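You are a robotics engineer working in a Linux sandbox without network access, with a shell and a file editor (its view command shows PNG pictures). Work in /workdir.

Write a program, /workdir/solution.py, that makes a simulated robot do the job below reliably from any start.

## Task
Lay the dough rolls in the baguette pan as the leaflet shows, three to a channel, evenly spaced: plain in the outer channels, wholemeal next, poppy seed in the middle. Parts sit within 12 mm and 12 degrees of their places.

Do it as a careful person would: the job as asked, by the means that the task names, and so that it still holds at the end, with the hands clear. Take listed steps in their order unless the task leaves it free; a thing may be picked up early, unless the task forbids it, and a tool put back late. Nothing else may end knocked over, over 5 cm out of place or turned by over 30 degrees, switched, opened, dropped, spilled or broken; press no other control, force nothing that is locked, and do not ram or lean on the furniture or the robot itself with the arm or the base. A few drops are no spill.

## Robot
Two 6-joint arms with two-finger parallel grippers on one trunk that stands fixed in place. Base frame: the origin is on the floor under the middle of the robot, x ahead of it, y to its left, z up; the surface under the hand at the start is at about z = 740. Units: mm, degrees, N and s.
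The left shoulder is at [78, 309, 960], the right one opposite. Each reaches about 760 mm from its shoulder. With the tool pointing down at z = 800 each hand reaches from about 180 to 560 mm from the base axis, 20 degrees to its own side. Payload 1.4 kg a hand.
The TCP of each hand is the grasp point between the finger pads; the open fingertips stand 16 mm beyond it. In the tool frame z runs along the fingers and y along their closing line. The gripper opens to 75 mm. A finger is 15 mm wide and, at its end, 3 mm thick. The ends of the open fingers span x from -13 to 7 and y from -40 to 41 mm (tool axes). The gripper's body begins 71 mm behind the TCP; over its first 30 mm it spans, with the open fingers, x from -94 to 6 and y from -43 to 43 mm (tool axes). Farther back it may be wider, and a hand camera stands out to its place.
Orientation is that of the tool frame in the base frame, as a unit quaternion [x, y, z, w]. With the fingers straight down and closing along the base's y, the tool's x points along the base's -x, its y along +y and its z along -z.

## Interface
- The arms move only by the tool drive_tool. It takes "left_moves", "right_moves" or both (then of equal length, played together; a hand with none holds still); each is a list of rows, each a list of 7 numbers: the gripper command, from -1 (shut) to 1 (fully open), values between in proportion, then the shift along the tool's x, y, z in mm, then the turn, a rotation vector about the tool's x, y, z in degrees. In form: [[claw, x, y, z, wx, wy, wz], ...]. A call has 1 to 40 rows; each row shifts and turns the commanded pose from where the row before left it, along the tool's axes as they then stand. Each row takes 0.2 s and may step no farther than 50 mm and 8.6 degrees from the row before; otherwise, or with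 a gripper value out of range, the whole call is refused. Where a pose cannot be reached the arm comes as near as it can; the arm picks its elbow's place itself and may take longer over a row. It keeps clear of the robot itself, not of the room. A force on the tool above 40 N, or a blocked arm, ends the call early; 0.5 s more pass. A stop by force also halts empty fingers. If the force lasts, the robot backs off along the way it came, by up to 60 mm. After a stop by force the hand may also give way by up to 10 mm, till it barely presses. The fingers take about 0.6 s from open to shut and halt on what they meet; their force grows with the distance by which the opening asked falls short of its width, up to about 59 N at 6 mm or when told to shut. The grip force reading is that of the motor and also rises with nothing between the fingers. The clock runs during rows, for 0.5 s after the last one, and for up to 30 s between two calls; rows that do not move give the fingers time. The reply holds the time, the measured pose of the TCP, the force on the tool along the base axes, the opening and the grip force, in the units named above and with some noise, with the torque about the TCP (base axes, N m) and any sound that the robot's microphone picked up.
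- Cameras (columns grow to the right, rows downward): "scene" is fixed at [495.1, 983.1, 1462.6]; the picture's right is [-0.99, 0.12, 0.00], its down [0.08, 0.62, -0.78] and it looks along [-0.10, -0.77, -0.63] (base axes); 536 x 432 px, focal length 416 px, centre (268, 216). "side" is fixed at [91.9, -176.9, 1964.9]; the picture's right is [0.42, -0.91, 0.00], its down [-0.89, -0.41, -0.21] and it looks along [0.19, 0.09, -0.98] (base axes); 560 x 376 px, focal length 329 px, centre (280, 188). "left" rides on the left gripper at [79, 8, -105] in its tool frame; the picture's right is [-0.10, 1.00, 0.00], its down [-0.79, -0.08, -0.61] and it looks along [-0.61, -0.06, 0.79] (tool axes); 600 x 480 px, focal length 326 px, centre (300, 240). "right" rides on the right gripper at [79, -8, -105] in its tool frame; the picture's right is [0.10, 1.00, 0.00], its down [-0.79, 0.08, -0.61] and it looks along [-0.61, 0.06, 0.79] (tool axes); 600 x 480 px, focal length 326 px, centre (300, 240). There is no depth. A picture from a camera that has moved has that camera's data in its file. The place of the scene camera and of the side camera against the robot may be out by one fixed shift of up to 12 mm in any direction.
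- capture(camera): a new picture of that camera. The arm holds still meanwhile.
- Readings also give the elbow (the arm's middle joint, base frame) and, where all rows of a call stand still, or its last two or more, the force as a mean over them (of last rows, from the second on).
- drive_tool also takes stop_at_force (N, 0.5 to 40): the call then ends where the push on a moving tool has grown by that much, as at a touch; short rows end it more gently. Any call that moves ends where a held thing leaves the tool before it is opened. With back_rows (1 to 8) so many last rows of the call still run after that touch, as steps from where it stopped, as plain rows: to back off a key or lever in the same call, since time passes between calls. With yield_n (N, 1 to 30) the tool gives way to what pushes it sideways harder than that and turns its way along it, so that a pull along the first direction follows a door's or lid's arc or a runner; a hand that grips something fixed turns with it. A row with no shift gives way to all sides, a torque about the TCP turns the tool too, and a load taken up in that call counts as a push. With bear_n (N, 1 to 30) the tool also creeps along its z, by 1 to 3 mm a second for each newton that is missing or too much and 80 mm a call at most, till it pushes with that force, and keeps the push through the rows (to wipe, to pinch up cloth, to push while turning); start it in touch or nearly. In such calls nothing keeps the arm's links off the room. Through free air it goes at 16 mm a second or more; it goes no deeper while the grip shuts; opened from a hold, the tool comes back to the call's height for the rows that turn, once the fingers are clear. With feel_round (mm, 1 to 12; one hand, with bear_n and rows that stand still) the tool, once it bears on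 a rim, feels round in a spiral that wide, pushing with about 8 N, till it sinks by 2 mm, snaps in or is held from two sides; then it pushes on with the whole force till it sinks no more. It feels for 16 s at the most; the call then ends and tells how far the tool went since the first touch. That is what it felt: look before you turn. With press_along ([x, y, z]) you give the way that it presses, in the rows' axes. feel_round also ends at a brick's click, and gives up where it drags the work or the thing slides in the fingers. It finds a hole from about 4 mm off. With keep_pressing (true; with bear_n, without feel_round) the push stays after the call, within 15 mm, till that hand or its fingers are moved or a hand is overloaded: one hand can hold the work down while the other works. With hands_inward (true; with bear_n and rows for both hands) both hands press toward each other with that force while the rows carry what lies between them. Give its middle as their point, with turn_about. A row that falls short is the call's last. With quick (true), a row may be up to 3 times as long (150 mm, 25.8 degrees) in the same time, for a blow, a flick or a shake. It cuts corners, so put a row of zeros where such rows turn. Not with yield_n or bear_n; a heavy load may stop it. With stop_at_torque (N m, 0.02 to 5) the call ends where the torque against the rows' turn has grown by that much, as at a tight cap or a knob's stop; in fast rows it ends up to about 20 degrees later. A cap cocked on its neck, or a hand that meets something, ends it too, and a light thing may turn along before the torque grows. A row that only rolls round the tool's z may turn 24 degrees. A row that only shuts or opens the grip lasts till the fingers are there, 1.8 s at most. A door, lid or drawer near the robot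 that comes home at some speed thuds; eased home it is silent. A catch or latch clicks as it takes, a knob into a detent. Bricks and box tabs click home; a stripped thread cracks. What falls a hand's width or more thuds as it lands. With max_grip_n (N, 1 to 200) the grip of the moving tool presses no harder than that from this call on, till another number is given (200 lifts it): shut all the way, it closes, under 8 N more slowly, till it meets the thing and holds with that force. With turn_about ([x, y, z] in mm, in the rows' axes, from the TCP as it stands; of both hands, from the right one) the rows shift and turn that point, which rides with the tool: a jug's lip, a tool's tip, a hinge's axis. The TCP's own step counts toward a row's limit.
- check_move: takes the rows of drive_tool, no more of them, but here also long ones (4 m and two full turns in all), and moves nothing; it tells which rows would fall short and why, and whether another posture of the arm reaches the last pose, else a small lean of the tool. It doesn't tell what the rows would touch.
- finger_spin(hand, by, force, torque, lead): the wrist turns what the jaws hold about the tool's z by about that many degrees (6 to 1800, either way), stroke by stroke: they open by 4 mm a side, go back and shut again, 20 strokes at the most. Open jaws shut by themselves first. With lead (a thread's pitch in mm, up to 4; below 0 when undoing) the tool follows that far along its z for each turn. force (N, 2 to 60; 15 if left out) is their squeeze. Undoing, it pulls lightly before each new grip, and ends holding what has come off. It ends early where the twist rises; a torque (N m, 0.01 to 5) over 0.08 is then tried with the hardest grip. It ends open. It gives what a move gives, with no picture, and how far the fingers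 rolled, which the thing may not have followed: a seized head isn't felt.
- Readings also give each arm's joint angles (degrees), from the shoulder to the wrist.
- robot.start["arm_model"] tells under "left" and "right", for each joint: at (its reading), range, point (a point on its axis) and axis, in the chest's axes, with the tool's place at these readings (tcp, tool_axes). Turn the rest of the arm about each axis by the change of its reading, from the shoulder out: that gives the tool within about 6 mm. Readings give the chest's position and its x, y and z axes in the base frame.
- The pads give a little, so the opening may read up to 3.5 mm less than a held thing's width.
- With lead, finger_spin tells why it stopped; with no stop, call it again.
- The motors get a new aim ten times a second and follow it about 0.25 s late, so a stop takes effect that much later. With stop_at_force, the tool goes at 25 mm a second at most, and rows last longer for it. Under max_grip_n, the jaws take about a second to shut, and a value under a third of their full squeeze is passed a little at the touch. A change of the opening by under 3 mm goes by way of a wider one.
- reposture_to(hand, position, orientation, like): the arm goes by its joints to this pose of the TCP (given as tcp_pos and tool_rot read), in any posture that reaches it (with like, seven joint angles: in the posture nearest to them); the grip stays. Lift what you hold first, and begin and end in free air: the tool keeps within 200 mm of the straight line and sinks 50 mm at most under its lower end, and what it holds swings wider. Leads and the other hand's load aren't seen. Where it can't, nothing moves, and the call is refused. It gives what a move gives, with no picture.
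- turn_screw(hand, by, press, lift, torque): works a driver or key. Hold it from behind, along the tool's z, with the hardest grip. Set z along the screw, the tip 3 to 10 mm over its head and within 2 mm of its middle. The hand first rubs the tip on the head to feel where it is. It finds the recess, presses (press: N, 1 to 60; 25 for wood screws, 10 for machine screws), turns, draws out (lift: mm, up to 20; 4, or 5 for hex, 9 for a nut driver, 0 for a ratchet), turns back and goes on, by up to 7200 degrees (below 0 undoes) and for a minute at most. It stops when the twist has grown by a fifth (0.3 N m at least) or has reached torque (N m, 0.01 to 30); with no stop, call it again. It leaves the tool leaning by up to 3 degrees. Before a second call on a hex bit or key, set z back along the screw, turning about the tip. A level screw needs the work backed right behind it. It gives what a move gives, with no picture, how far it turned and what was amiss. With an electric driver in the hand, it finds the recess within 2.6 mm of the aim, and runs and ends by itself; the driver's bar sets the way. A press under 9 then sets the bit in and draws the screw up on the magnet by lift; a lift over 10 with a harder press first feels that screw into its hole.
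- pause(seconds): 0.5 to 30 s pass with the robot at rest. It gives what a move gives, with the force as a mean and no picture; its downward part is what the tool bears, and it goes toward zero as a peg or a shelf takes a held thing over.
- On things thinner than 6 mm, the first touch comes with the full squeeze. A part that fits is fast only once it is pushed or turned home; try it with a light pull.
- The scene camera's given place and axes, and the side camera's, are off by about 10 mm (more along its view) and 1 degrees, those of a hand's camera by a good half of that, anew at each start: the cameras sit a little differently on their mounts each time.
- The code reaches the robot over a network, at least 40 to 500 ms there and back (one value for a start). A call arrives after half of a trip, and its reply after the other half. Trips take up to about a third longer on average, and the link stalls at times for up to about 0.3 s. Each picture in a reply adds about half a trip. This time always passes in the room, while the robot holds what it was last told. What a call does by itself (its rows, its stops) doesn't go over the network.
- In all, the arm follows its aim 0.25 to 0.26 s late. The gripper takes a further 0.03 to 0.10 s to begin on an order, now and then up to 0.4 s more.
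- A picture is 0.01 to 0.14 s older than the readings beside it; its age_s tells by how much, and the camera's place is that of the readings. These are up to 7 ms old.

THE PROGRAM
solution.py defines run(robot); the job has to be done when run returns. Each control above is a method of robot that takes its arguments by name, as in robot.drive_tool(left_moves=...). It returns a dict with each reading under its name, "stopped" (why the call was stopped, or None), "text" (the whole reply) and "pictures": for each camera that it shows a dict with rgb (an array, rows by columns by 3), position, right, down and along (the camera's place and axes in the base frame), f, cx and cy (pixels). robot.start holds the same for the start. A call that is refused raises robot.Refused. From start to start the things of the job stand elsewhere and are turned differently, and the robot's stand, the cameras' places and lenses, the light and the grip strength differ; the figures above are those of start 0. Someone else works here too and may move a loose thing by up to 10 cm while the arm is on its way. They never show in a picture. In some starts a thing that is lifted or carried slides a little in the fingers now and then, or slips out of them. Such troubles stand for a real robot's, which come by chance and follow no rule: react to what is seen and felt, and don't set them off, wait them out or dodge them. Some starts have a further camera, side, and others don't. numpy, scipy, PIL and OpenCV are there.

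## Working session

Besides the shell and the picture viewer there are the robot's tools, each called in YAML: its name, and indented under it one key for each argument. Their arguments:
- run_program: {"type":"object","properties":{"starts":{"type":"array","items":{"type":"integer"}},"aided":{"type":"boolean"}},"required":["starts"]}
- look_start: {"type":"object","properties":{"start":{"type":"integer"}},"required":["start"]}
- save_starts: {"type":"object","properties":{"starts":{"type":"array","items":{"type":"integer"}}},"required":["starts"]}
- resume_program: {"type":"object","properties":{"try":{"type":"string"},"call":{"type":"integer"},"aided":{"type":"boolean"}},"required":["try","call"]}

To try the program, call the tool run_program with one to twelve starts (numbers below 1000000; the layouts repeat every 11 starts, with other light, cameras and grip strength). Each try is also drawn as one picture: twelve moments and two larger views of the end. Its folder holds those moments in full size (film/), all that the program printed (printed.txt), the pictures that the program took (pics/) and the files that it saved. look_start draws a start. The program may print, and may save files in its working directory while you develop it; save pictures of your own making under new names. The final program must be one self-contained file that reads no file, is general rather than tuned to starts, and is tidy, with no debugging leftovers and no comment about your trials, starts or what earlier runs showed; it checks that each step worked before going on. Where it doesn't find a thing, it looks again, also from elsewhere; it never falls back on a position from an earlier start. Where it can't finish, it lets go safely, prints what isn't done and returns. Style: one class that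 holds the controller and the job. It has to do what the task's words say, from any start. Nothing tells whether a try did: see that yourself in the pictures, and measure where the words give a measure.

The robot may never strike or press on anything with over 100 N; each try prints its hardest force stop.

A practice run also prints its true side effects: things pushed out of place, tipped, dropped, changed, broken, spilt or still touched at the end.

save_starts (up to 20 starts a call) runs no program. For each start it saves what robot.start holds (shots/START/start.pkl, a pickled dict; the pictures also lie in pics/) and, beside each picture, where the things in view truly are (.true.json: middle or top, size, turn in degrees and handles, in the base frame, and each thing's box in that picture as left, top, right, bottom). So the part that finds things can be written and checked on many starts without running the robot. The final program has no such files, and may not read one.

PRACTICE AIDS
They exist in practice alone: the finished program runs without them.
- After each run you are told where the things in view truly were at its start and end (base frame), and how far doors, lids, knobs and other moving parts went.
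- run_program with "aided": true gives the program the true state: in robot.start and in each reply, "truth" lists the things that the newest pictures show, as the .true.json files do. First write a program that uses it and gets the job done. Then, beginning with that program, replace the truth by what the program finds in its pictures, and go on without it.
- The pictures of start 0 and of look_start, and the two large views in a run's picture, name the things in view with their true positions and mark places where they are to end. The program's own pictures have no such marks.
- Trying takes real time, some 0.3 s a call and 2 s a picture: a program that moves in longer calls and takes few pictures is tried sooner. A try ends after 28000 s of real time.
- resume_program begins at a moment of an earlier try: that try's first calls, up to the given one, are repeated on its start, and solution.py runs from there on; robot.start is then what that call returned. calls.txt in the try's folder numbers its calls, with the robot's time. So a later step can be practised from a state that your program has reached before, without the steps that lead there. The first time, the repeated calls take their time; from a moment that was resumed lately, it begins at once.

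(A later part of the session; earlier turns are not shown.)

```bash
cd /workdir; ls; cat src/order; wc -l src/*.py; cat src/log.py
```

```text
arm.py
bench.pkl
cal.py
cal2.py
cal3.py
cams7.pkl
exp6.py
exp7.py
exp8.py
eyes.pkl
mos.py
o1.txt
o2.txt
off.py
old
pics
runs
shots
solution.py
src
start0
stats.pkl
stats0.pkl
stats6.pkl
t_a.py
t_b.py
t_c.py
t_c2.py
t_d.py
t_e.py
t_f.py
t_fing.py
t_g.py
t_h.py
t_p.py
t_s.py
t_top.py
v
var1.py
geo vis shapes edge find plan c1 c2 c3 c4 c5 c6
  119 src/c1.py
  208 src/c2.py
  105 src/c3.py
   96 src/c4.py
  164 src/c5.py
  157 src/c6.py
   74 src/edge.py
  198 src/find.py
  125 src/geo.py
   11 src/log.py
   88 src/plan.py
   74 src/shapes.py
   76 src/vis.py
 1495 total

import pickle as _pickle, time as _time
class Logged:
    def __init__(self, robot):
        self._r = robot; self.Refused = robot.Refused; self.start = robot.start; self.log = [('start', {}, robot.start)]
    def __getattr__(self, name):
        def call(**kw):
            r = getattr(self._r, name)(**kw); self.log.append((name, kw, r)); return r
        return call
    def note(self, **kw): self.log.append(('note', kw, {}))
    def save(self): _pickle.dump(self.log, open('log.pkl', 'wb'))
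```

```bash
cd /workdir/src; cat geo.py vis.py shapes.py edge.py
```

```text
from itertools import product
from types import SimpleNamespace

import cv2
import numpy as np
from scipy.optimize import linear_sum_assignment
from scipy.spatial.transform import Rotation

X, Y, Z = 0, 1, 2
DEG = np.pi / 180

# The arms. Joints: swing, shoulder, elbow, wrist pitch, wrist yaw, tool roll.
SIDES = {"left": 1.0, "right": -1.0}
SHOULDER = np.array([60.0, 300.0, 960.0])
SHOULDER_OUT, UPPER_ARM, FOREARM, WRIST, TOOL = 20.0, 264.0, (-60.0, 0.0, 245.0), 74.0, (44.0, 0.0, 166.3)
JOINT_LOW = np.array([-140, -80, 20, -84, -80, -110]) * DEG
JOINT_HIGH = np.array([140, 112, 170, 84, 80, 110]) * DEG
JOINT_PLAY = np.array([0.25, 0.3, 1.0, 0.8, 0.6, 0.87]) * DEG
LOADED_PLAY = np.array([0, 1.7, 0, 0.25, 0, 0]) * DEG


def shift(x=0.0, y=0.0, z=0.0):
    """Pure translations as 4 x 4 poses; like all the geometry here it broadcasts over arrays."""
    x, y, z = np.broadcast_arrays(x, y, z)
    pose = np.zeros(x.shape + (4, 4)) + np.eye(4)
    pose[..., X, 3], pose[..., Y, 3], pose[..., Z, 3] = x, y, z
    return pose


def spin(axis, angle):
    """Pure rotations about a coordinate axis."""
    pose = np.zeros(np.shape(angle) + (4, 4)) + np.eye(4)
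    i, j = (axis + 1) % 3, (axis + 2) % 3
    pose[..., i, i] = pose[..., j, j] = np.cos(angle)
    pose[..., j, i], pose[..., i, j] = np.sin(angle), -np.sin(angle)
    return pose


def pose_from(values):
    """The pose for [x, y, z, yaw, pitch, roll]."""
    x, y, z, yaw, pitch, roll = np.moveaxis(np.asarray(values, float), -1, 0)
    return shift(x, y, z) @ spin(Z, yaw) @ spin(Y, pitch) @ spin(X, roll)


def values_of(pose):
    return np.r_[pose[:3, 3], Rotation.from_matrix(pose[:3, :3]).as_euler("ZYX")]


def carry(pose, points):
    return points @ np.swapaxes(pose[..., :3, :3], -1, -2) + pose[..., None, :3, 3]


def step_between(start, end):
    """Shift and rotation vector (degrees) from one pose to another, in the axes of the first."""
    step = np.linalg.inv(start) @ end
    return np.r_[step[:3, 3], Rotation.from_matrix(step[:3, :3]).as_rotvec(degrees=True)]


def blend(start, end, share):
    step = step_between(start, end) * share
    pose = shift(*step[:3])
    pose[:3, :3] = Rotation.from_rotvec(step[3:], degrees=True).as_matrix()
    return start @ pose


def pointing_down(yaw=0.0, lean=0.0, pitch=0.0):
    """The tool turned by yaw from straight down, then leant about its x and pitched about its y."""
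    return spin(Z, yaw) @ spin(Y, np.pi) @ spin(X, lean) @ spin(Y, pitch)


def forward(hand, joints):
    q = np.moveaxis(joints, -1, 0)
    return (shift(*SHOULDER * [1, SIDES[hand], 1]) @ spin(Z, q[0]) @ shift(SHOULDER_OUT) @ spin(Y, q[1])
            @ shift(z=UPPER_ARM) @ spin(Y, q[2]) @ shift(*FOREARM) @ spin(Y, q[3]) @ shift(z=WRIST)
            @ spin(X, q[4]) @ spin(Z, q[5]) @ shift(*TOOL))


def inverse(hand, pose):
    """The joints for tool poses, NaN where the arm is too short."""
    x, y, z = np.moveaxis((pose @ shift(*-np.array(TOOL)))[..., :3, 3] - SHOULDER * [1, SIDES[hand], 1], -1, 0)
    swing = np.arctan2(y, x)
    m = spin(Z, -swing) @ pose
    pitch = np.arctan2(m[..., 0, 2], m[..., 2, 2]) % (2 * np.pi)
    out, up = np.hypot(x, y) - SHOULDER_OUT - WRIST * np.sin(pitch), z - WRIST * np.cos(pitch)
    fore = np.linalg.norm(FOREARM)
    cosine = (out ** 2 + up ** 2 - UPPER_ARM ** 2 - fore ** 2) / (2 * UPPER_ARM * fore)
    bend = np.arccos(np.where(np.abs(cosine) < 1, cosine, np.nan))
    shoulder = np.arctan2(out, up) - np.arctan2(fore * np.sin(bend), UPPER_ARM + fore * cosine)
    elbow = bend - np.arctan2(FOREARM[X], FOREARM[Z])
    return np.stack([swing, shoulder, elbow, pitch - shoulder - elbow, -np.arcsin(np.clip(m[..., 1, 2], -1, 1)),
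                     np.arctan2(m[..., 1, 0], m[..., 1, 1])], -1)


def joint_margin(joints):
    """How far the joints are from their nearest limit; negative where they are beyond it or NaN."""
    return np.nan_to_num(np.minimum(joints - JOINT_LOW, JOINT_HIGH - joints).min(-1), nan=-1.0)


def read_joints(hand, reply):
    angles, mirror = reply[hand + "_joint angles"], -SIDES[hand]
    return np.array([mirror * angles[0], angles[1], angles[3], angles[4], mirror * (angles[5] - 90),
                     mirror * angles[6]]) * DEG


def read_pose(hand, reply):
    pose = shift(*reply[hand + "_tcp_pos"])
    pose[:3, :3] = Rotation.from_quat(reply[hand + "_tool_rot"]).as_matrix()
    return pose


def rows_along(hand, path, claw, stride=45.0):
    """Rows for drive_tool that follow a list of joint sets, straight in joint space."""
    rows = []
    for start, end in zip(path, path[1:]):
        count = 1
        while True:
            poses = forward(hand, np.linspace(start, end, count + 1))
            steps = np.array([step_between(a, b) for a, b in zip(poses, poses[1:])])
            excess = max(np.linalg.norm(steps[:, :3], axis=1).max() / stride,
                         np.linalg.norm(steps[:, 3:], axis=1).max() / 8.4)
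            if excess <= 1:
                break
            count = max(count + 1, int(count * excess))
        rows += [[claw, *step] for step in steps.tolist()]
    return rows


def view_of(picture):
    """A picture made ready for measuring, with the camera's pose as the robot gives it."""
    eye = shift(*picture["position"])
    eye[:3, :3] = Rotation.from_matrix(np.array([picture[k] for k in ("right", "down", "along")]).T).as_matrix()
    return SimpleNamespace(rgb=cv2.GaussianBlur(picture["rgb"].astype(np.float32), (0, 0), 0.6), eye=eye,
                           focal=picture["f"], middle=np.array([picture["cx"], picture["cy"]]) - 0.5)


def project(view, points):
    """Pixels of points that are given in the camera's frame."""
    return points[..., :2] / np.maximum(points[..., 2:], 1.0) * view.focal + view.middle


def sample(image, pixels, outside=0):
    flat = pixels.reshape(len(pixels), -1, 2).astype(np.float32)
    if len(flat) > 30000:
        return np.concatenate([sample(image, part, outside) for part in np.array_split(pixels, 2)])
    values = cv2.remap(image, flat, None, cv2.INTER_LINEAR, borderValue=(outside,) * 3)
    return values.reshape(pixels.shape[:-1] + image.shape[2:])


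def hull_of(view, pose, piece):
    """The corners of a convex piece's outline, in its own frame, with their depths and pixels."""
    seen = carry(pose, piece)
    ahead = seen[:, Z] > 25
    if ahead.sum() < 3:
        return None
    pixels = project(view, seen[ahead])
    order = cv2.convexHull(pixels.astype(np.float32), returnPoints=False).ravel()
    return piece[ahead][order], seen[ahead][order, Z], pixels[order]


def paint(mask, pixels, rim=0):
    corners = np.round(pixels * 4).astype(np.int32)
    cv2.fillConvexPoly(mask, corners, 1, shift=2)
    if rim:
        cv2.polylines(mask, [corners], True, 1, 2 * rim, shift=2)


def stretches(hull, pitch=2.0, count=5):
    """Cuts an outline into short stretches of `count` pixels each.

    Returns each stretch's middle on the thing, and the pixels and outward normals along it."""
    corners, depths, pixels = (np.concatenate([a, a[:1]]) for a in hull)
    along = np.r_[0, np.cumsum(np.linalg.norm(np.diff(pixels, axis=0), axis=1))]
    total = max(int(along[-1] / pitch / count), 3) * count
    at = (np.arange(total) + 0.5) * along[-1] / total
    table = np.c_[pixels, corners / depths[:, None], 1 / depths]
    table = np.stack([np.interp(at, along, column) for column in table.T], -1)
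    tangents = np.roll(table[:, :2], -1, 0) - np.roll(table[:, :2], 1, 0)
    normals = tangents[:, ::-1] * [1, -1] / (np.linalg.norm(tangents, axis=1, keepdims=True) + 1e-9)
    points = (table[:, 2:5] / table[:, 5:])[count // 2::count]
    return points, table[:, :2].reshape(-1, count, 2), normals.reshape(-1, count, 2)


def cover(view, pose, pieces, hidden, rim=3):
    """Adds a thing to the mask of what is hidden; returns its pieces' outlines."""
    hulls = [hull for hull in (hull_of(view, pose, piece) for piece in pieces) if hull is not None]
    for hull in hulls:
        paint(hidden, hull[2], rim)
    return hulls


def outline(view, pose, pieces, hidden, pitch=2.0):
    """The stretches of a thing's outline that are in sight; the thing is then added to the mask."""
    hulls = cover(view, pose, pieces, hidden, rim=0)
    if not hulls:
        return np.zeros((0, 3)), np.zeros((0, 5, 2)), np.zeros((0, 5, 2))
    points, pixels, normals = (np.concatenate(parts) for parts in zip(*(stretches(hull, pitch) for hull in hulls)))
    free = sample(hidden, np.round(pixels + 2 * normals), outside=1).max(1) == 0
    free &= np.all((pixels > 3) & (pixels < np.array(hidden.shape[::-1]) - 4), axis=(1, 2))
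    for hull in hulls:
        paint(hidden, hull[2], rim=3)
    return points[free], pixels[free], normals[free]


# ---- The things, each in its own frame. A roll's x is its axis; the pan's x runs across its channels.

TABLE = 740.0
KINDS = ("plain", "wholemeal", "poppy")
RECIPE = ("plain", "wholemeal", "poppy", "wholemeal", "plain")
PLACES_ALONG = (190.0, -190.0, 0.0)
ROLL_HALF, ROLL_WIDE, ROLL_HIGH, ROLL_FLAT = 80.0, 17.95, 16.7, 13.3
PAN_HALF, PAN_BAR, PAN_RAIL, PAN_FLOOR, CHANNEL, CHANNEL_RADIUS = (205.0, 301.0), 9.0, 32.0, 6.0, 78.0, 43.0
BOARD_HALF, BOARD_TOP, BOARD_BESIDE_PAN = (237.5, 94.0), 12.0, (55.0, 440.0)
LEAFLET_FOOT, LEAFLET_HALF, LEAFLET_SLOPE, LEAFLET_TOP = 220.0, 235.0, 1.5, 320.0
PLATFORM = np.array([[-120.0, -430.0, 782.0], [161.0, 430.0, 893.0]])

# A finger, section by section: z in the tool frame, the two ends of its width along x, its thickness.
FINGER = np.array([[16, 3.5, -6.5, 1.2], [12, 7, -9, 2.2], [-2, 7, -21, 5], [-20, 6.5, -36, 10.2],
                   [-52, 6, -80, 24], [-71, 2, -94, 26]])
FINGERTIP = FINGER[0, 0]


def grid(*axes):
    return np.stack(np.meshgrid(*axes, indexing="ij"), -1).reshape(-1, len(axes)).astype(float)


def span(half, count=13):
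    return np.linspace(-half, half, count)


def girth(along):
    """A roll's thickness at a place along its axis, as a share of that at its middle."""
    return (1 - np.minimum(np.abs(along) / ROLL_HALF, 1) ** 2.6) ** 0.555


def roll_skin(along):
    """Rings of points round a roll: ellipses with a flat underside."""
    around, size = np.arange(48) * np.pi / 24, girth(along)[:, None]
    return np.stack(np.broadcast_arrays(along[:, None], ROLL_WIDE * size * np.cos(around),
                                        np.maximum(ROLL_HIGH * size * np.sin(around), -ROLL_FLAT)), -1)


def pan_height(across):
    off_middle = (across + CHANNEL / 2) % CHANNEL - CHANNEL / 2
    sheet = PAN_FLOOR + CHANNEL_RADIUS - np.sqrt(CHANNEL_RADIUS ** 2 - off_middle ** 2)
    return np.where(np.abs(across) > 2.5 * CHANNEL, PAN_RAIL, sheet)


def pieces_of(kind):
    """Convex pieces, as clouds of points, that make up a thing's outline."""
    if kind in KINDS:
        return [roll_skin(ROLL_HALF * np.cos(np.linspace(0, np.pi, 41))).reshape(-1, 3)]
    if kind == "board":
        return [grid(span(BOARD_HALF[X]), span(BOARD_HALF[Y]), [0, BOARD_TOP])]
    width, length = PAN_HALF
    pieces = [grid(span(width), span(length), [0, PAN_BAR])]
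    pieces += [grid([side * 2.5 * CHANNEL, side * width], span(length), [0, PAN_RAIL]) for side in (1, -1)]
    for ridge in np.arange(-1.5, 2) * CHANNEL:
        for flanks in ([-9, -1, 1, 9], [-23, -9, 9, 23]):
            corners = grid(ridge + np.array(flanks), span(length - 6))
            pieces.append(np.c_[corners, pan_height(corners[:, X])])
    return pieces


def finger_pieces(gap):
    pieces = []
    for side in (1, -1):
        rings = [np.array([[front, gap / 2, z], [front, gap / 2 + thick, z], [back, gap / 2, z],
                           [back, gap / 2 + min(thick, 2 + thick / 2), z]]) * [1, side, 1]
                 for z, front, back, thick in FINGER]
        pieces += [np.r_[a, b] for a, b in zip(rings, rings[1:])]
    return pieces


def gripper_body(gap):
    return grid(np.linspace(-94, 6, 6), span(max(46, gap / 2 + 27), 7), [-101, -57])


def ramp(values, low, high):
    return np.clip((values - low) / (high - low), 0, 1)


def warmth_of(colour):
    return (colour[..., 0] - colour[..., 2]) / (colour.sum(-1) + 20)


def edge_scores(view, kind, pixels, normals, reach):
    """How much each pixel step along the normals, from -reach to reach, looks like the rim of such a thing."""
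    steps = np.arange(-reach - 9, reach + 10) + 0.4 * (kind == "poppy")
    strips = sample(view.rgb, pixels[:, :, None] + normals[:, :, None] * steps[:, None])
    colour, grain = strips.mean(1), strips.mean(-1).std(1)

    def band(values, first, last):
        return sum(values[:, 9 + step:][:, :2 * reach + 1] for step in range(first, last + 1)) / (last + 1 - first)

    def rise(values):
        return 2 * (band(values, 1, 2) - band(values, -2, -1))

    level = band(colour.mean(-1), -7, 7) / 2 + colour.mean((1, 2))[:, None] / 2 + 25
    light, warmth = rise(colour.mean(-1)) / level, rise(colour[..., 0] - colour[..., 2]) / level
    warm_inside, warm_outside = (ramp(warmth_of(band(colour, *ends)), 0.06, 0.12) for ends in ((-9, -2), (2, 7)))
    speckled = ramp(band(grain, -9, -2) / level, 0.03, 0.06)
    lighter, warmer = np.maximum(light, 0), np.maximum(warmth, 0)
    if kind == "pan":
        scores = (5 * warmer * warm_outside + 1.5 * lighter * (reach < 10)) * (1 - 0.7 * warm_inside)
    elif kind == "board":
        scores = 4 * np.maximum(light + warmth / 2, 0) * warm_inside * warm_outside
    elif kind == "fingers":
        scores = 4 * np.hypot(lighter, warmer)
    elif kind == "poppy":
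        scores = speckled * (20 * np.maximum(rise(warmth_of(strips).mean(1)), 0) + 1.5 * np.abs(light)
                             + 4 * np.maximum(-rise(grain), 0) / level)
    else:
        right_colour = 0.3 + 0.7 * warm_inside if kind == "wholemeal" else 1 - 0.85 * warm_inside
        scores = 6 * np.hypot(light, 1.5 * warmth) * right_colour * (1 - 0.8 * speckled)
    return np.log1p(scores)


def nearest_edges(scores, spread):
    """The best edge on each profile near its middle: its offset in pixels and its strength."""
    reach = scores.shape[1] // 2
    offsets = np.arange(1 - reach, reach)
    before, here, after = scores[:, :-2], scores[:, 1:-1], scores[:, 2:]
    weighted = here * (here >= before) * (here >= after) * np.exp(-0.5 * (offsets / spread) ** 2)
    rows, best = np.arange(len(scores)), weighted.argmax(1)
    before, here, after = before[rows, best], here[rows, best], after[rows, best]
    fine = np.clip((after - before) / (2 * (2 * here - before - after) + 1e-6), -0.5, 0.5)
    return offsets[best] + fine, np.where(weighted[rows, best] > 0, here, 0.0)


def likeliest_shift(scores, effects, rng):
    """Random search for the unit-normal error whose `effects` (pixels a profile) put most profiles on edges."""
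    reach = scores.shape[1] // 2
    rows = np.arange(len(scores))
    _, strengths, axes = np.linalg.svd(effects, full_matrices=False)
    axes = axes[:max(int((strengths > 0.7 * np.sqrt(len(scores))).sum()), 1)]
    effects = effects @ axes.T
    sizes = np.sqrt((effects ** 2).mean(0))
    blur = max(np.linalg.norm(sizes) / 3, 1.5)
    tries = np.r_[np.zeros((1, len(axes))), rng.normal(size=(1500, len(axes))) * 1.2]
    while True:
        soft = cv2.GaussianBlur(cv2.dilate(scores, np.ones((1, 2 * int(blur / 2) + 1))), (0, 1), blur / 2)
        soft = np.pad(soft - soft.mean(1, keepdims=True), ((0, 0), (1, 1)))
        columns = np.clip(np.round(tries @ effects.T).astype(int) + reach + 1, 0, 2 * reach + 2)
        merit = 0.4 * soft[rows, columns].sum(1) - 0.5 * (tries ** 2).sum(1)
        tries = tries[np.argsort(-merit)[:25]]
        if blur <= 1.5:
            return tries[0] @ axes
        tries = np.r_[tries, tries.repeat(24, 0) + rng.normal(size=(600, len(axes))) * np.minimum(blur / 2 / sizes, 0.6)]
        blur = max(blur * 0.6, 1.5)
```

```bash
cd /workdir/src; cat find.py plan.py
```

```text
# ---- Finding things anew.

def blur(image, sigma):
    return cv2.GaussianBlur(image, (0, 0), sigma)


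def in_sight(view, points):
    """The pixels of points in the room, and which of them the hand does not hide."""
    seen = carry(np.linalg.inv(view.eye), points.reshape(-1, 3)).reshape(points.shape)
    pixels = project(view, seen)
    return pixels, (sample(view.hand_mask, pixels, outside=1) == 0) & (seen[..., Z] > 30)


def find_pan(views):
    """Where the grey pan on the warm-coloured table best matches a map of the views; None if nowhere."""
    step = 5.0
    xs, ys = np.arange(-100, 1000, step), np.arange(-800, 800, step)
    points = grid(xs, ys, [TABLE + 20]).reshape(len(xs), len(ys), 3)
    total, count = 0.0, 1e-3
    for view in views:
        pixels, visible = in_sight(view, points)
        visible &= np.linalg.norm(points - view.eye[:3, 3], axis=-1) < 600
        warmth = warmth_of(sample(blur(view.rgb, 2), pixels))
        total, count = total + visible * np.clip((warmth - 0.1) / 0.06, -1, 1), count + visible
    warm = (total / count).astype(np.float32)
    cells = grid(span(400, 161), span(400, 161), [0])
    best = []
    for yaw in np.arange(-24, 25, 3) * DEG:
        x, y, _ = carry(spin(Z, -yaw), cells).T
        on_pan = (np.abs(x) < PAN_HALF[X]) & (np.abs(y) < PAN_HALF[Y])
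        around = (np.abs(x - 40) < PAN_HALF[X] + 40) & (np.abs(y) > LEAFLET_HALF) & (np.abs(y) < PAN_HALF[Y] + 60)
        pattern = np.where(on_pan, np.where(np.abs(y) > LEAFLET_HALF, -1.0, -0.2), around)
        match = cv2.filter2D(warm, -1, pattern.reshape(161, 161).astype(np.float32), borderType=cv2.BORDER_CONSTANT)
        i, j = np.unravel_index(match.argmax(), match.shape)
        best.append((match[i, j] / np.abs(pattern).sum(), xs[i], ys[j], yaw))
    merit, x, y, yaw = max(best)
    return shift(x, y, TABLE) @ spin(Z, yaw) if merit > 0.35 else None


def edge_field(view):
    """For each pixel, the direction of the edge there as a doubled angle, as long as that edge is distinct."""
    light = np.log(view.rgb.mean(-1) + 20)
    speckle = np.sqrt(blur((light - blur(light, 2)) ** 2, 2))
    logs = np.log(blur(cv2.medianBlur(view.rgb, 5), 1) + 20)
    layers = np.dstack([logs.mean(-1), 2.5 * (logs[..., 0] - logs[..., 2]), 2 * speckle])
    down, right = np.gradient(layers, axis=(0, 1))
    field = np.dstack([(down ** 2 - right ** 2).sum(-1), -2 * (right * down).sum(-1)])
    return blur(field, 1.5) / (blur((right ** 2 + down ** 2).sum(-1), 1.5)[..., None] + 0.025 ** 2)


def roll_guesses(view):
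    """Poses at which a roll's outline would run along edges of the picture, best first."""
    places = grid(np.arange(120, 900, 6), np.arange(-750, 750, 6), [TABLE + 21])
    rays = places - view.eye[:3, 3]
    ranges = np.linalg.norm(rays, axis=1)
    places = places[in_sight(view, places[:, None])[1][:, 0] & (ranges < 480) & (-rays[:, Z] > 0.5 * ranges)]
    if not len(places):
        return np.zeros((0, 4, 4))
    field, middles = edge_field(view), carry(np.linalg.inv(view.eye), places).astype(np.float32)
    along = np.array([-80, -75, -66, -54, -38, -14, 14, 38, 54, 66, 75, 80])
    rim = np.c_[np.r_[along, along[-2::-1]], 17.3 * np.r_[girth(along), -girth(along[-2::-1])]].astype(np.float32)
    guesses = []
    for yaw in np.arange(0, 180, 6) * DEG:
        axis = (np.array([np.cos(yaw), np.sin(yaw), 0]) @ view.eye[:3, :3]).astype(np.float32)
        across = np.cross(axis, middles)
        across /= np.linalg.norm(across, axis=1, keepdims=True)
        corners = project(view, middles[:, None] + rim[:, :1] * axis + rim[:, 1:] * across[:, None])
        pixels, (right, down) = (corners[:, 1:] + corners[:, :-1]) / 2, np.moveaxis(np.diff(corners, axis=1), -1, 0)
        visible = sample(view.hand_mask, pixels, outside=1) == 0
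        edges = sample(field, pixels)
        fit = (edges[..., 0] * (right ** 2 - down ** 2) + edges[..., 1] * 2 * right * down) / (right ** 2 + down ** 2)
        merit = (fit * visible).sum(1) / (visible.sum(1) + 3) * (visible.mean(1) > 0.7)
        guesses.append(np.c_[merit, places, np.full(len(places), yaw)][merit > 0.25])
    guesses = np.concatenate(guesses)
    _, x, y, z, yaw = guesses[np.argsort(-guesses[:, 0])].T
    return shift(x, y, z) @ spin(Z, yaw)


def kind_seen(view, pose):
    """The kind of roll that the picture's colours show at a pose; None if it is too hidden or fits none."""
    pixels, visible = in_sight(view, carry(pose, grid(span(52, 53), span(6, 7), [0])).reshape(53, 7, 3))
    rings = sample(view.rgb, pixels)[visible.all(1)]
    if len(rings) < 15:
        return None
    light, colour = rings.mean(-1), np.median(rings, axis=(0, 1))
    speckle = np.median(np.abs(light[3:] - light[:-3])) / (light.mean() + 10)
    warmth = warmth_of(colour)
    view.dbg = (speckle, warmth, np.median(light.std(1))/light.mean(), light.mean(1).std()/light.mean())
    return "poppy" if speckle > 0.08 else "wholemeal" if warmth > 0.11 else "plain"


def roll_gap(pose, other):
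    """About how much room there is between the rolls at two poses; negative where they overlap."""
    along = span(66, 12)
    spines = [carry(p, along[:, None] * [1, 0, 0]) for p in (pose, other)]
    reach = ROLL_WIDE * (girth(along)[:, None] + girth(along))
    return (np.linalg.norm(spines[0][..., :, None, :] - spines[1][..., None, :, :], axis=-1) - reach).min((-1, -2))


def without(things, others):
    return [thing for thing in things if not any(thing is other for other in others)]


def whole_outline(sight):
    """Whether a roll's outline was found all round, toward both its ends too."""
    along = sight.points[:, X]
    ends = [sight.found[along * side > 45] for side in (1, -1)]
    return sight.found.mean() > 0.72 and all(end.sum() >= max(3, 0.55 * len(end)) for end in ends)


def missed(sight):
    """Whether a roll that should be in plain sight is not there."""
    return len(sight.found) > 20 and sight.range < 450 and sight.found.mean() < 0.55


def well_seen(view, eyes, points, radius):
    """Whether a camera like this view's, at these poses, has a close, clear sight of a ball round each point."""
    seen = carry(np.linalg.inv(eyes), points).reshape(-1, len(points), 3)
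    ranges, above = np.linalg.norm(seen, axis=-1), eyes[..., None, Z, 3] - points[:, Z]
    clear = sample(view.free, project(view, seen)) * ranges / view.focal > radius
    return (clear & (seen[..., Z] > 60) & (ranges < 420) & (above > 0.53 * ranges)).reshape(above.shape)


def tilt_evidence(view, sight, tilt):
    """The log-likelihood of each of TILTS, from how wide a roll looks and where its flat side shows."""
    own = sight.effects[:, 6 * sight.thing.block:][:, :5]
    normals = own[:, :3] @ pose_from([0, 0, 0, *tilt])[:3, :3]
    rings = roll_skin(sight.points[:, X])[..., 1:]
    turned = np.einsum("ni,tij->tnj", normals[:, 1:], spin(X, np.r_[tilt[2], TILTS] - tilt[2])[:, 1:3, 1:3])
    reach = np.einsum("tnj,nkj->tnk", turned, rings).max(-1)
    spread = max(2.5, 2.0 * np.linalg.norm(normals, axis=1).mean())
    scores = edge_scores(view, sight.thing.kind, sight.pixels, sight.normals, int(2 * spread) + 4)
    misses, strengths = nearest_edges(scores, spread)
    noise = TILT_NOISE[sight.thing.kind]
    slack = np.c_[own * spreads(1.2, [0.5, 1.0, 0])[:5], np.full(len(own), 0.5 * noise)] / noise
    misses, trust = (misses - reach[1:] + reach[0]) / noise, np.clip(strengths - 0.3, 0, 1) * 0.4
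    left = misses / 4
    for _ in range(5):
        weighted = slack * (trust / (1 + left ** 2 / 2))[..., None]
        errors = np.linalg.solve(np.eye(6) + slack.T @ weighted, np.einsum("tni,tn->ti", weighted, misses)[..., None])
        left = misses - errors[..., 0] @ slack.T
    evidence = -(trust * np.log1p(left ** 2 / 2)).sum(1) - (errors ** 2).sum((1, 2)) / 2
    return np.logaddexp(evidence - evidence.max(), -6.0)


def tilt_prior(middle, spread, doubt):
    """A log-belief over TILTS: near the given tilt but for some doubt."""
    near = np.exp(-0.5 * (wrapped(TILTS - middle) / spread) ** 2)
    return np.log((1 - doubt) * near / near.sum() + doubt / len(TILTS))


def wrapped(angle, period=2 * np.pi):
    return (angle + period / 2) % period - period / 2


TILTS = np.arange(-180, 180, 4) * DEG
# Where a roll may lie, in the pan's frame.
SPOTS = grid(np.arange(-190, 400, 30), span(555, 38), [20])
SPOTS = SPOTS[(SPOTS[:, X] < LEAFLET_FOOT) | (np.abs(SPOTS[:, Y]) > LEAFLET_HALF)]
TILT_NOISE = {"plain": 0.4, "wholemeal": 0.35, "poppy": 0.9}


# ---- A height map of what stands on the table.

MAP_CORNER, MAP_STEP, MAP_SHAPE = np.array([60.0, -800.0]), 1.5, (620, 1066)


def height_at(heights, points):
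    cells = np.clip(np.round((points[..., :2] - MAP_CORNER) / MAP_STEP).astype(int), 0, np.array(MAP_SHAPE) - 1)
    return heights[cells[..., X], cells[..., Y]]


def stamp(heights, pose, half, profile):
    """Raises the map to profile(x, y), given in the frame of a thing at this pose, within its half sizes."""
    corners = (carry(pose, grid(span(half[X], 2), span(half[Y], 2), [0]))[:, :2] - MAP_CORNER) / MAP_STEP
    low, high = (np.clip(ends.astype(int), 0, MAP_SHAPE) for ends in (corners.min(0), corners.max(0) + 2))
    patch = heights[low[X]:high[X], low[Y]:high[Y]]
    cells = grid(np.arange(low[X], high[X]), np.arange(low[Y], high[Y])) * MAP_STEP + MAP_CORNER
    x, y = np.linalg.solve(pose[:2, :2], (cells - pose[:2, 3]).T)
    tops = np.where((np.abs(x) < half[X]) & (np.abs(y) < half[Y]), pose[Z, 3] + pose[Z, X] * x + profile(x, y), 0)
    np.maximum(patch, tops.reshape(patch.shape), out=patch)


def roll_top(x, y):
    square = (ROLL_WIDE * girth(x)) ** 2 - y ** 2
    return np.where(square > 0, np.sqrt(np.abs(square)), -np.inf)


def resting(heights, x, y, yaw):
    """The height and pitch at which a roll comes to lie at a place, and whether the ground there is even."""
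    along, slopes = span(76, 39), span(0.3, 61)
    ground = height_at(heights, carry(shift(x, y) @ spin(Z, yaw), grid(along, [-6, 0, 6], [0]))).reshape(-1, 3)
    floor = (ground - [1, 0, 1]).max(1) + np.minimum(ROLL_HIGH * girth(along), ROLL_FLAT)
    middles = (floor - slopes[:, None] * along).max(1)
    best = (middles + np.abs(slopes)).argmin()
    return middles[best], -np.arctan(slopes[best]), np.ptp(ground[5:-5]) < 2


# ---- Shapes and costs for planning.

HOVER, DEPTH, GRIP_FORCE, OPENING = 75.0, 7.0, 15.0, 9.0
PARK = np.array([55, -10, 95, 80, 0, 0]) * DEG
# Where a hand first looks from: swing, reach and height of the wrist's line, outward tilt, tool roll, finger gap.
STATIONS = [(20, 330, 1020, 8, 100, 75), (5, 310, 1030, 8, 0, 8), (-22, 400, 1000, 12, -105, 75),
            (0, 370, 1020, 12, -85, 40), (25, 400, 1000, 12, -60, 75), (15, 500, 980, 15, 10, 8)]


def station(hand, swing, reach, height, tilt, roll):
    side = SIDES[hand]
    return (shift(SHOULDER[X], side * SHOULDER[Y], height) @ spin(Z, side * swing * DEG) @ shift(reach)
            @ spin(Y, np.pi - tilt * DEG) @ spin(Z, side * roll * DEG) @ shift(TOOL[X]))


def postures(rng, count=16000):
    """Random postures with the hand camera above the table."""
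    joints = rng.uniform([-65, -30, 25, 110, -45, -105], [65, 85, 140, 200, 45, 105], (count, 6)) * DEG
    joints[:, 3] -= joints[:, 1] + joints[:, 2]
    height = forward("left", joints)[:, Z, 3]
    return joints[(joint_margin(joints) > 4 * DEG) & (height > 825) & (height < 1050)]


def gripper_points(gap):
    """Points all over the hand, from the fingertips back: x, y, z and the room that each one needs."""
    points = []
    for z in (16, 12, 8, 3, -2, -8, -14, -20, -28, -36, -44, -52):
        front, back, thick = (np.interp(-z, -FINGER[:, 0], column) for column in FINGER.T[1:])
        for share in np.linspace(0, 1, 3 if z > -20 else 5):
            outer = thick + share * min(0, 2 - thick / 2)
            points += [[front + share * (back - front), side * (gap / 2 + out), z]
                       for side in (1, -1) for out in ([outer, 0] if z > 10 else [outer])]
    wrist = carry(spin(Z, np.arange(8) * np.pi / 4), grid([42], [0], [-140, -200, -260])).reshape(-1, 3) - [TOOL[X], 0, 0]
    points = np.r_[points, gripper_body(gap), wrist, grid([66, 92], span(20, 3), [-120, -91])]
    return np.c_[points, np.interp(-points[:, Z], [-16, -8, 10, 57], [0, 0.5, 2.5, 4])]


def off_platform(points):
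    return np.maximum(PLATFORM[0] - points, points - PLATFORM[1]).max(-1)


def room_above(heights, poses, points):
    """How much room the points, at each pose, have beyond what they need."""
    places = carry(poses, points[:, :3])
    return np.minimum(places[..., Z] - height_at(heights, places) - points[:, 3], off_platform(places) - 1).min(-1)


def slant_cost(poses):
    """The cost of a tool that leans across the roll or is pitched along it."""
    lean, pitch = (np.arcsin(np.clip(poses[..., Z, axis], -1, 1)) / DEG for axis in (Y, X))
    return np.where(poses[..., Z, Z] < -0.45, (lean / 16) ** 2 + (pitch / 22) ** 2, np.inf)


def strain_cost(joints):
    margin = joint_margin(joints) / DEG
    return np.where(margin > 2.0, 6 / np.maximum(margin, 1), np.inf)


def chances(belief):
    weights = np.exp(belief - belief.max())
    return weights / weights.sum()


def chance_near(belief, tilt, within):
    return chances(belief)[np.abs(wrapped(TILTS - tilt)) <= within].sum()


def righting_cost(belief, turns):
    """How much work a roll will still be after it is laid down turned by these angles about its axis."""
    tilts = np.abs(wrapped(np.add.outer(turns, TILTS))) / DEG
    return (12 * ramp(tilts, 6, 24) + tilts / 4) @ chances(belief)


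def settled(belief, turn):
    """The belief about a roll's tilt after it has been turned by an angle and let go."""
    tilts = wrapped(TILTS + turn)
    rights_itself = chances(belief) * (1 - ramp(np.abs(tilts), 12 * DEG, 30 * DEG))
    spread = np.exp(-0.5 * (wrapped(TILTS[:, None] - tilts) / (18 * DEG)) ** 2)
    upright = np.exp(tilt_prior(0, 3 * DEG, 0.02))
    return np.log(rights_itself.sum() * upright + (spread / spread.sum(0)) @ (chances(belief) - rights_itself) + 1e-4)


def breadth(direction):
    """How wide a roll looks from a direction, counted round its axis from above."""
    across = np.stack([np.cos(direction), np.sin(direction)], -1)
    return np.ptp(across @ roll_skin(np.zeros(1))[0, :, 1:].T, axis=-1)
```

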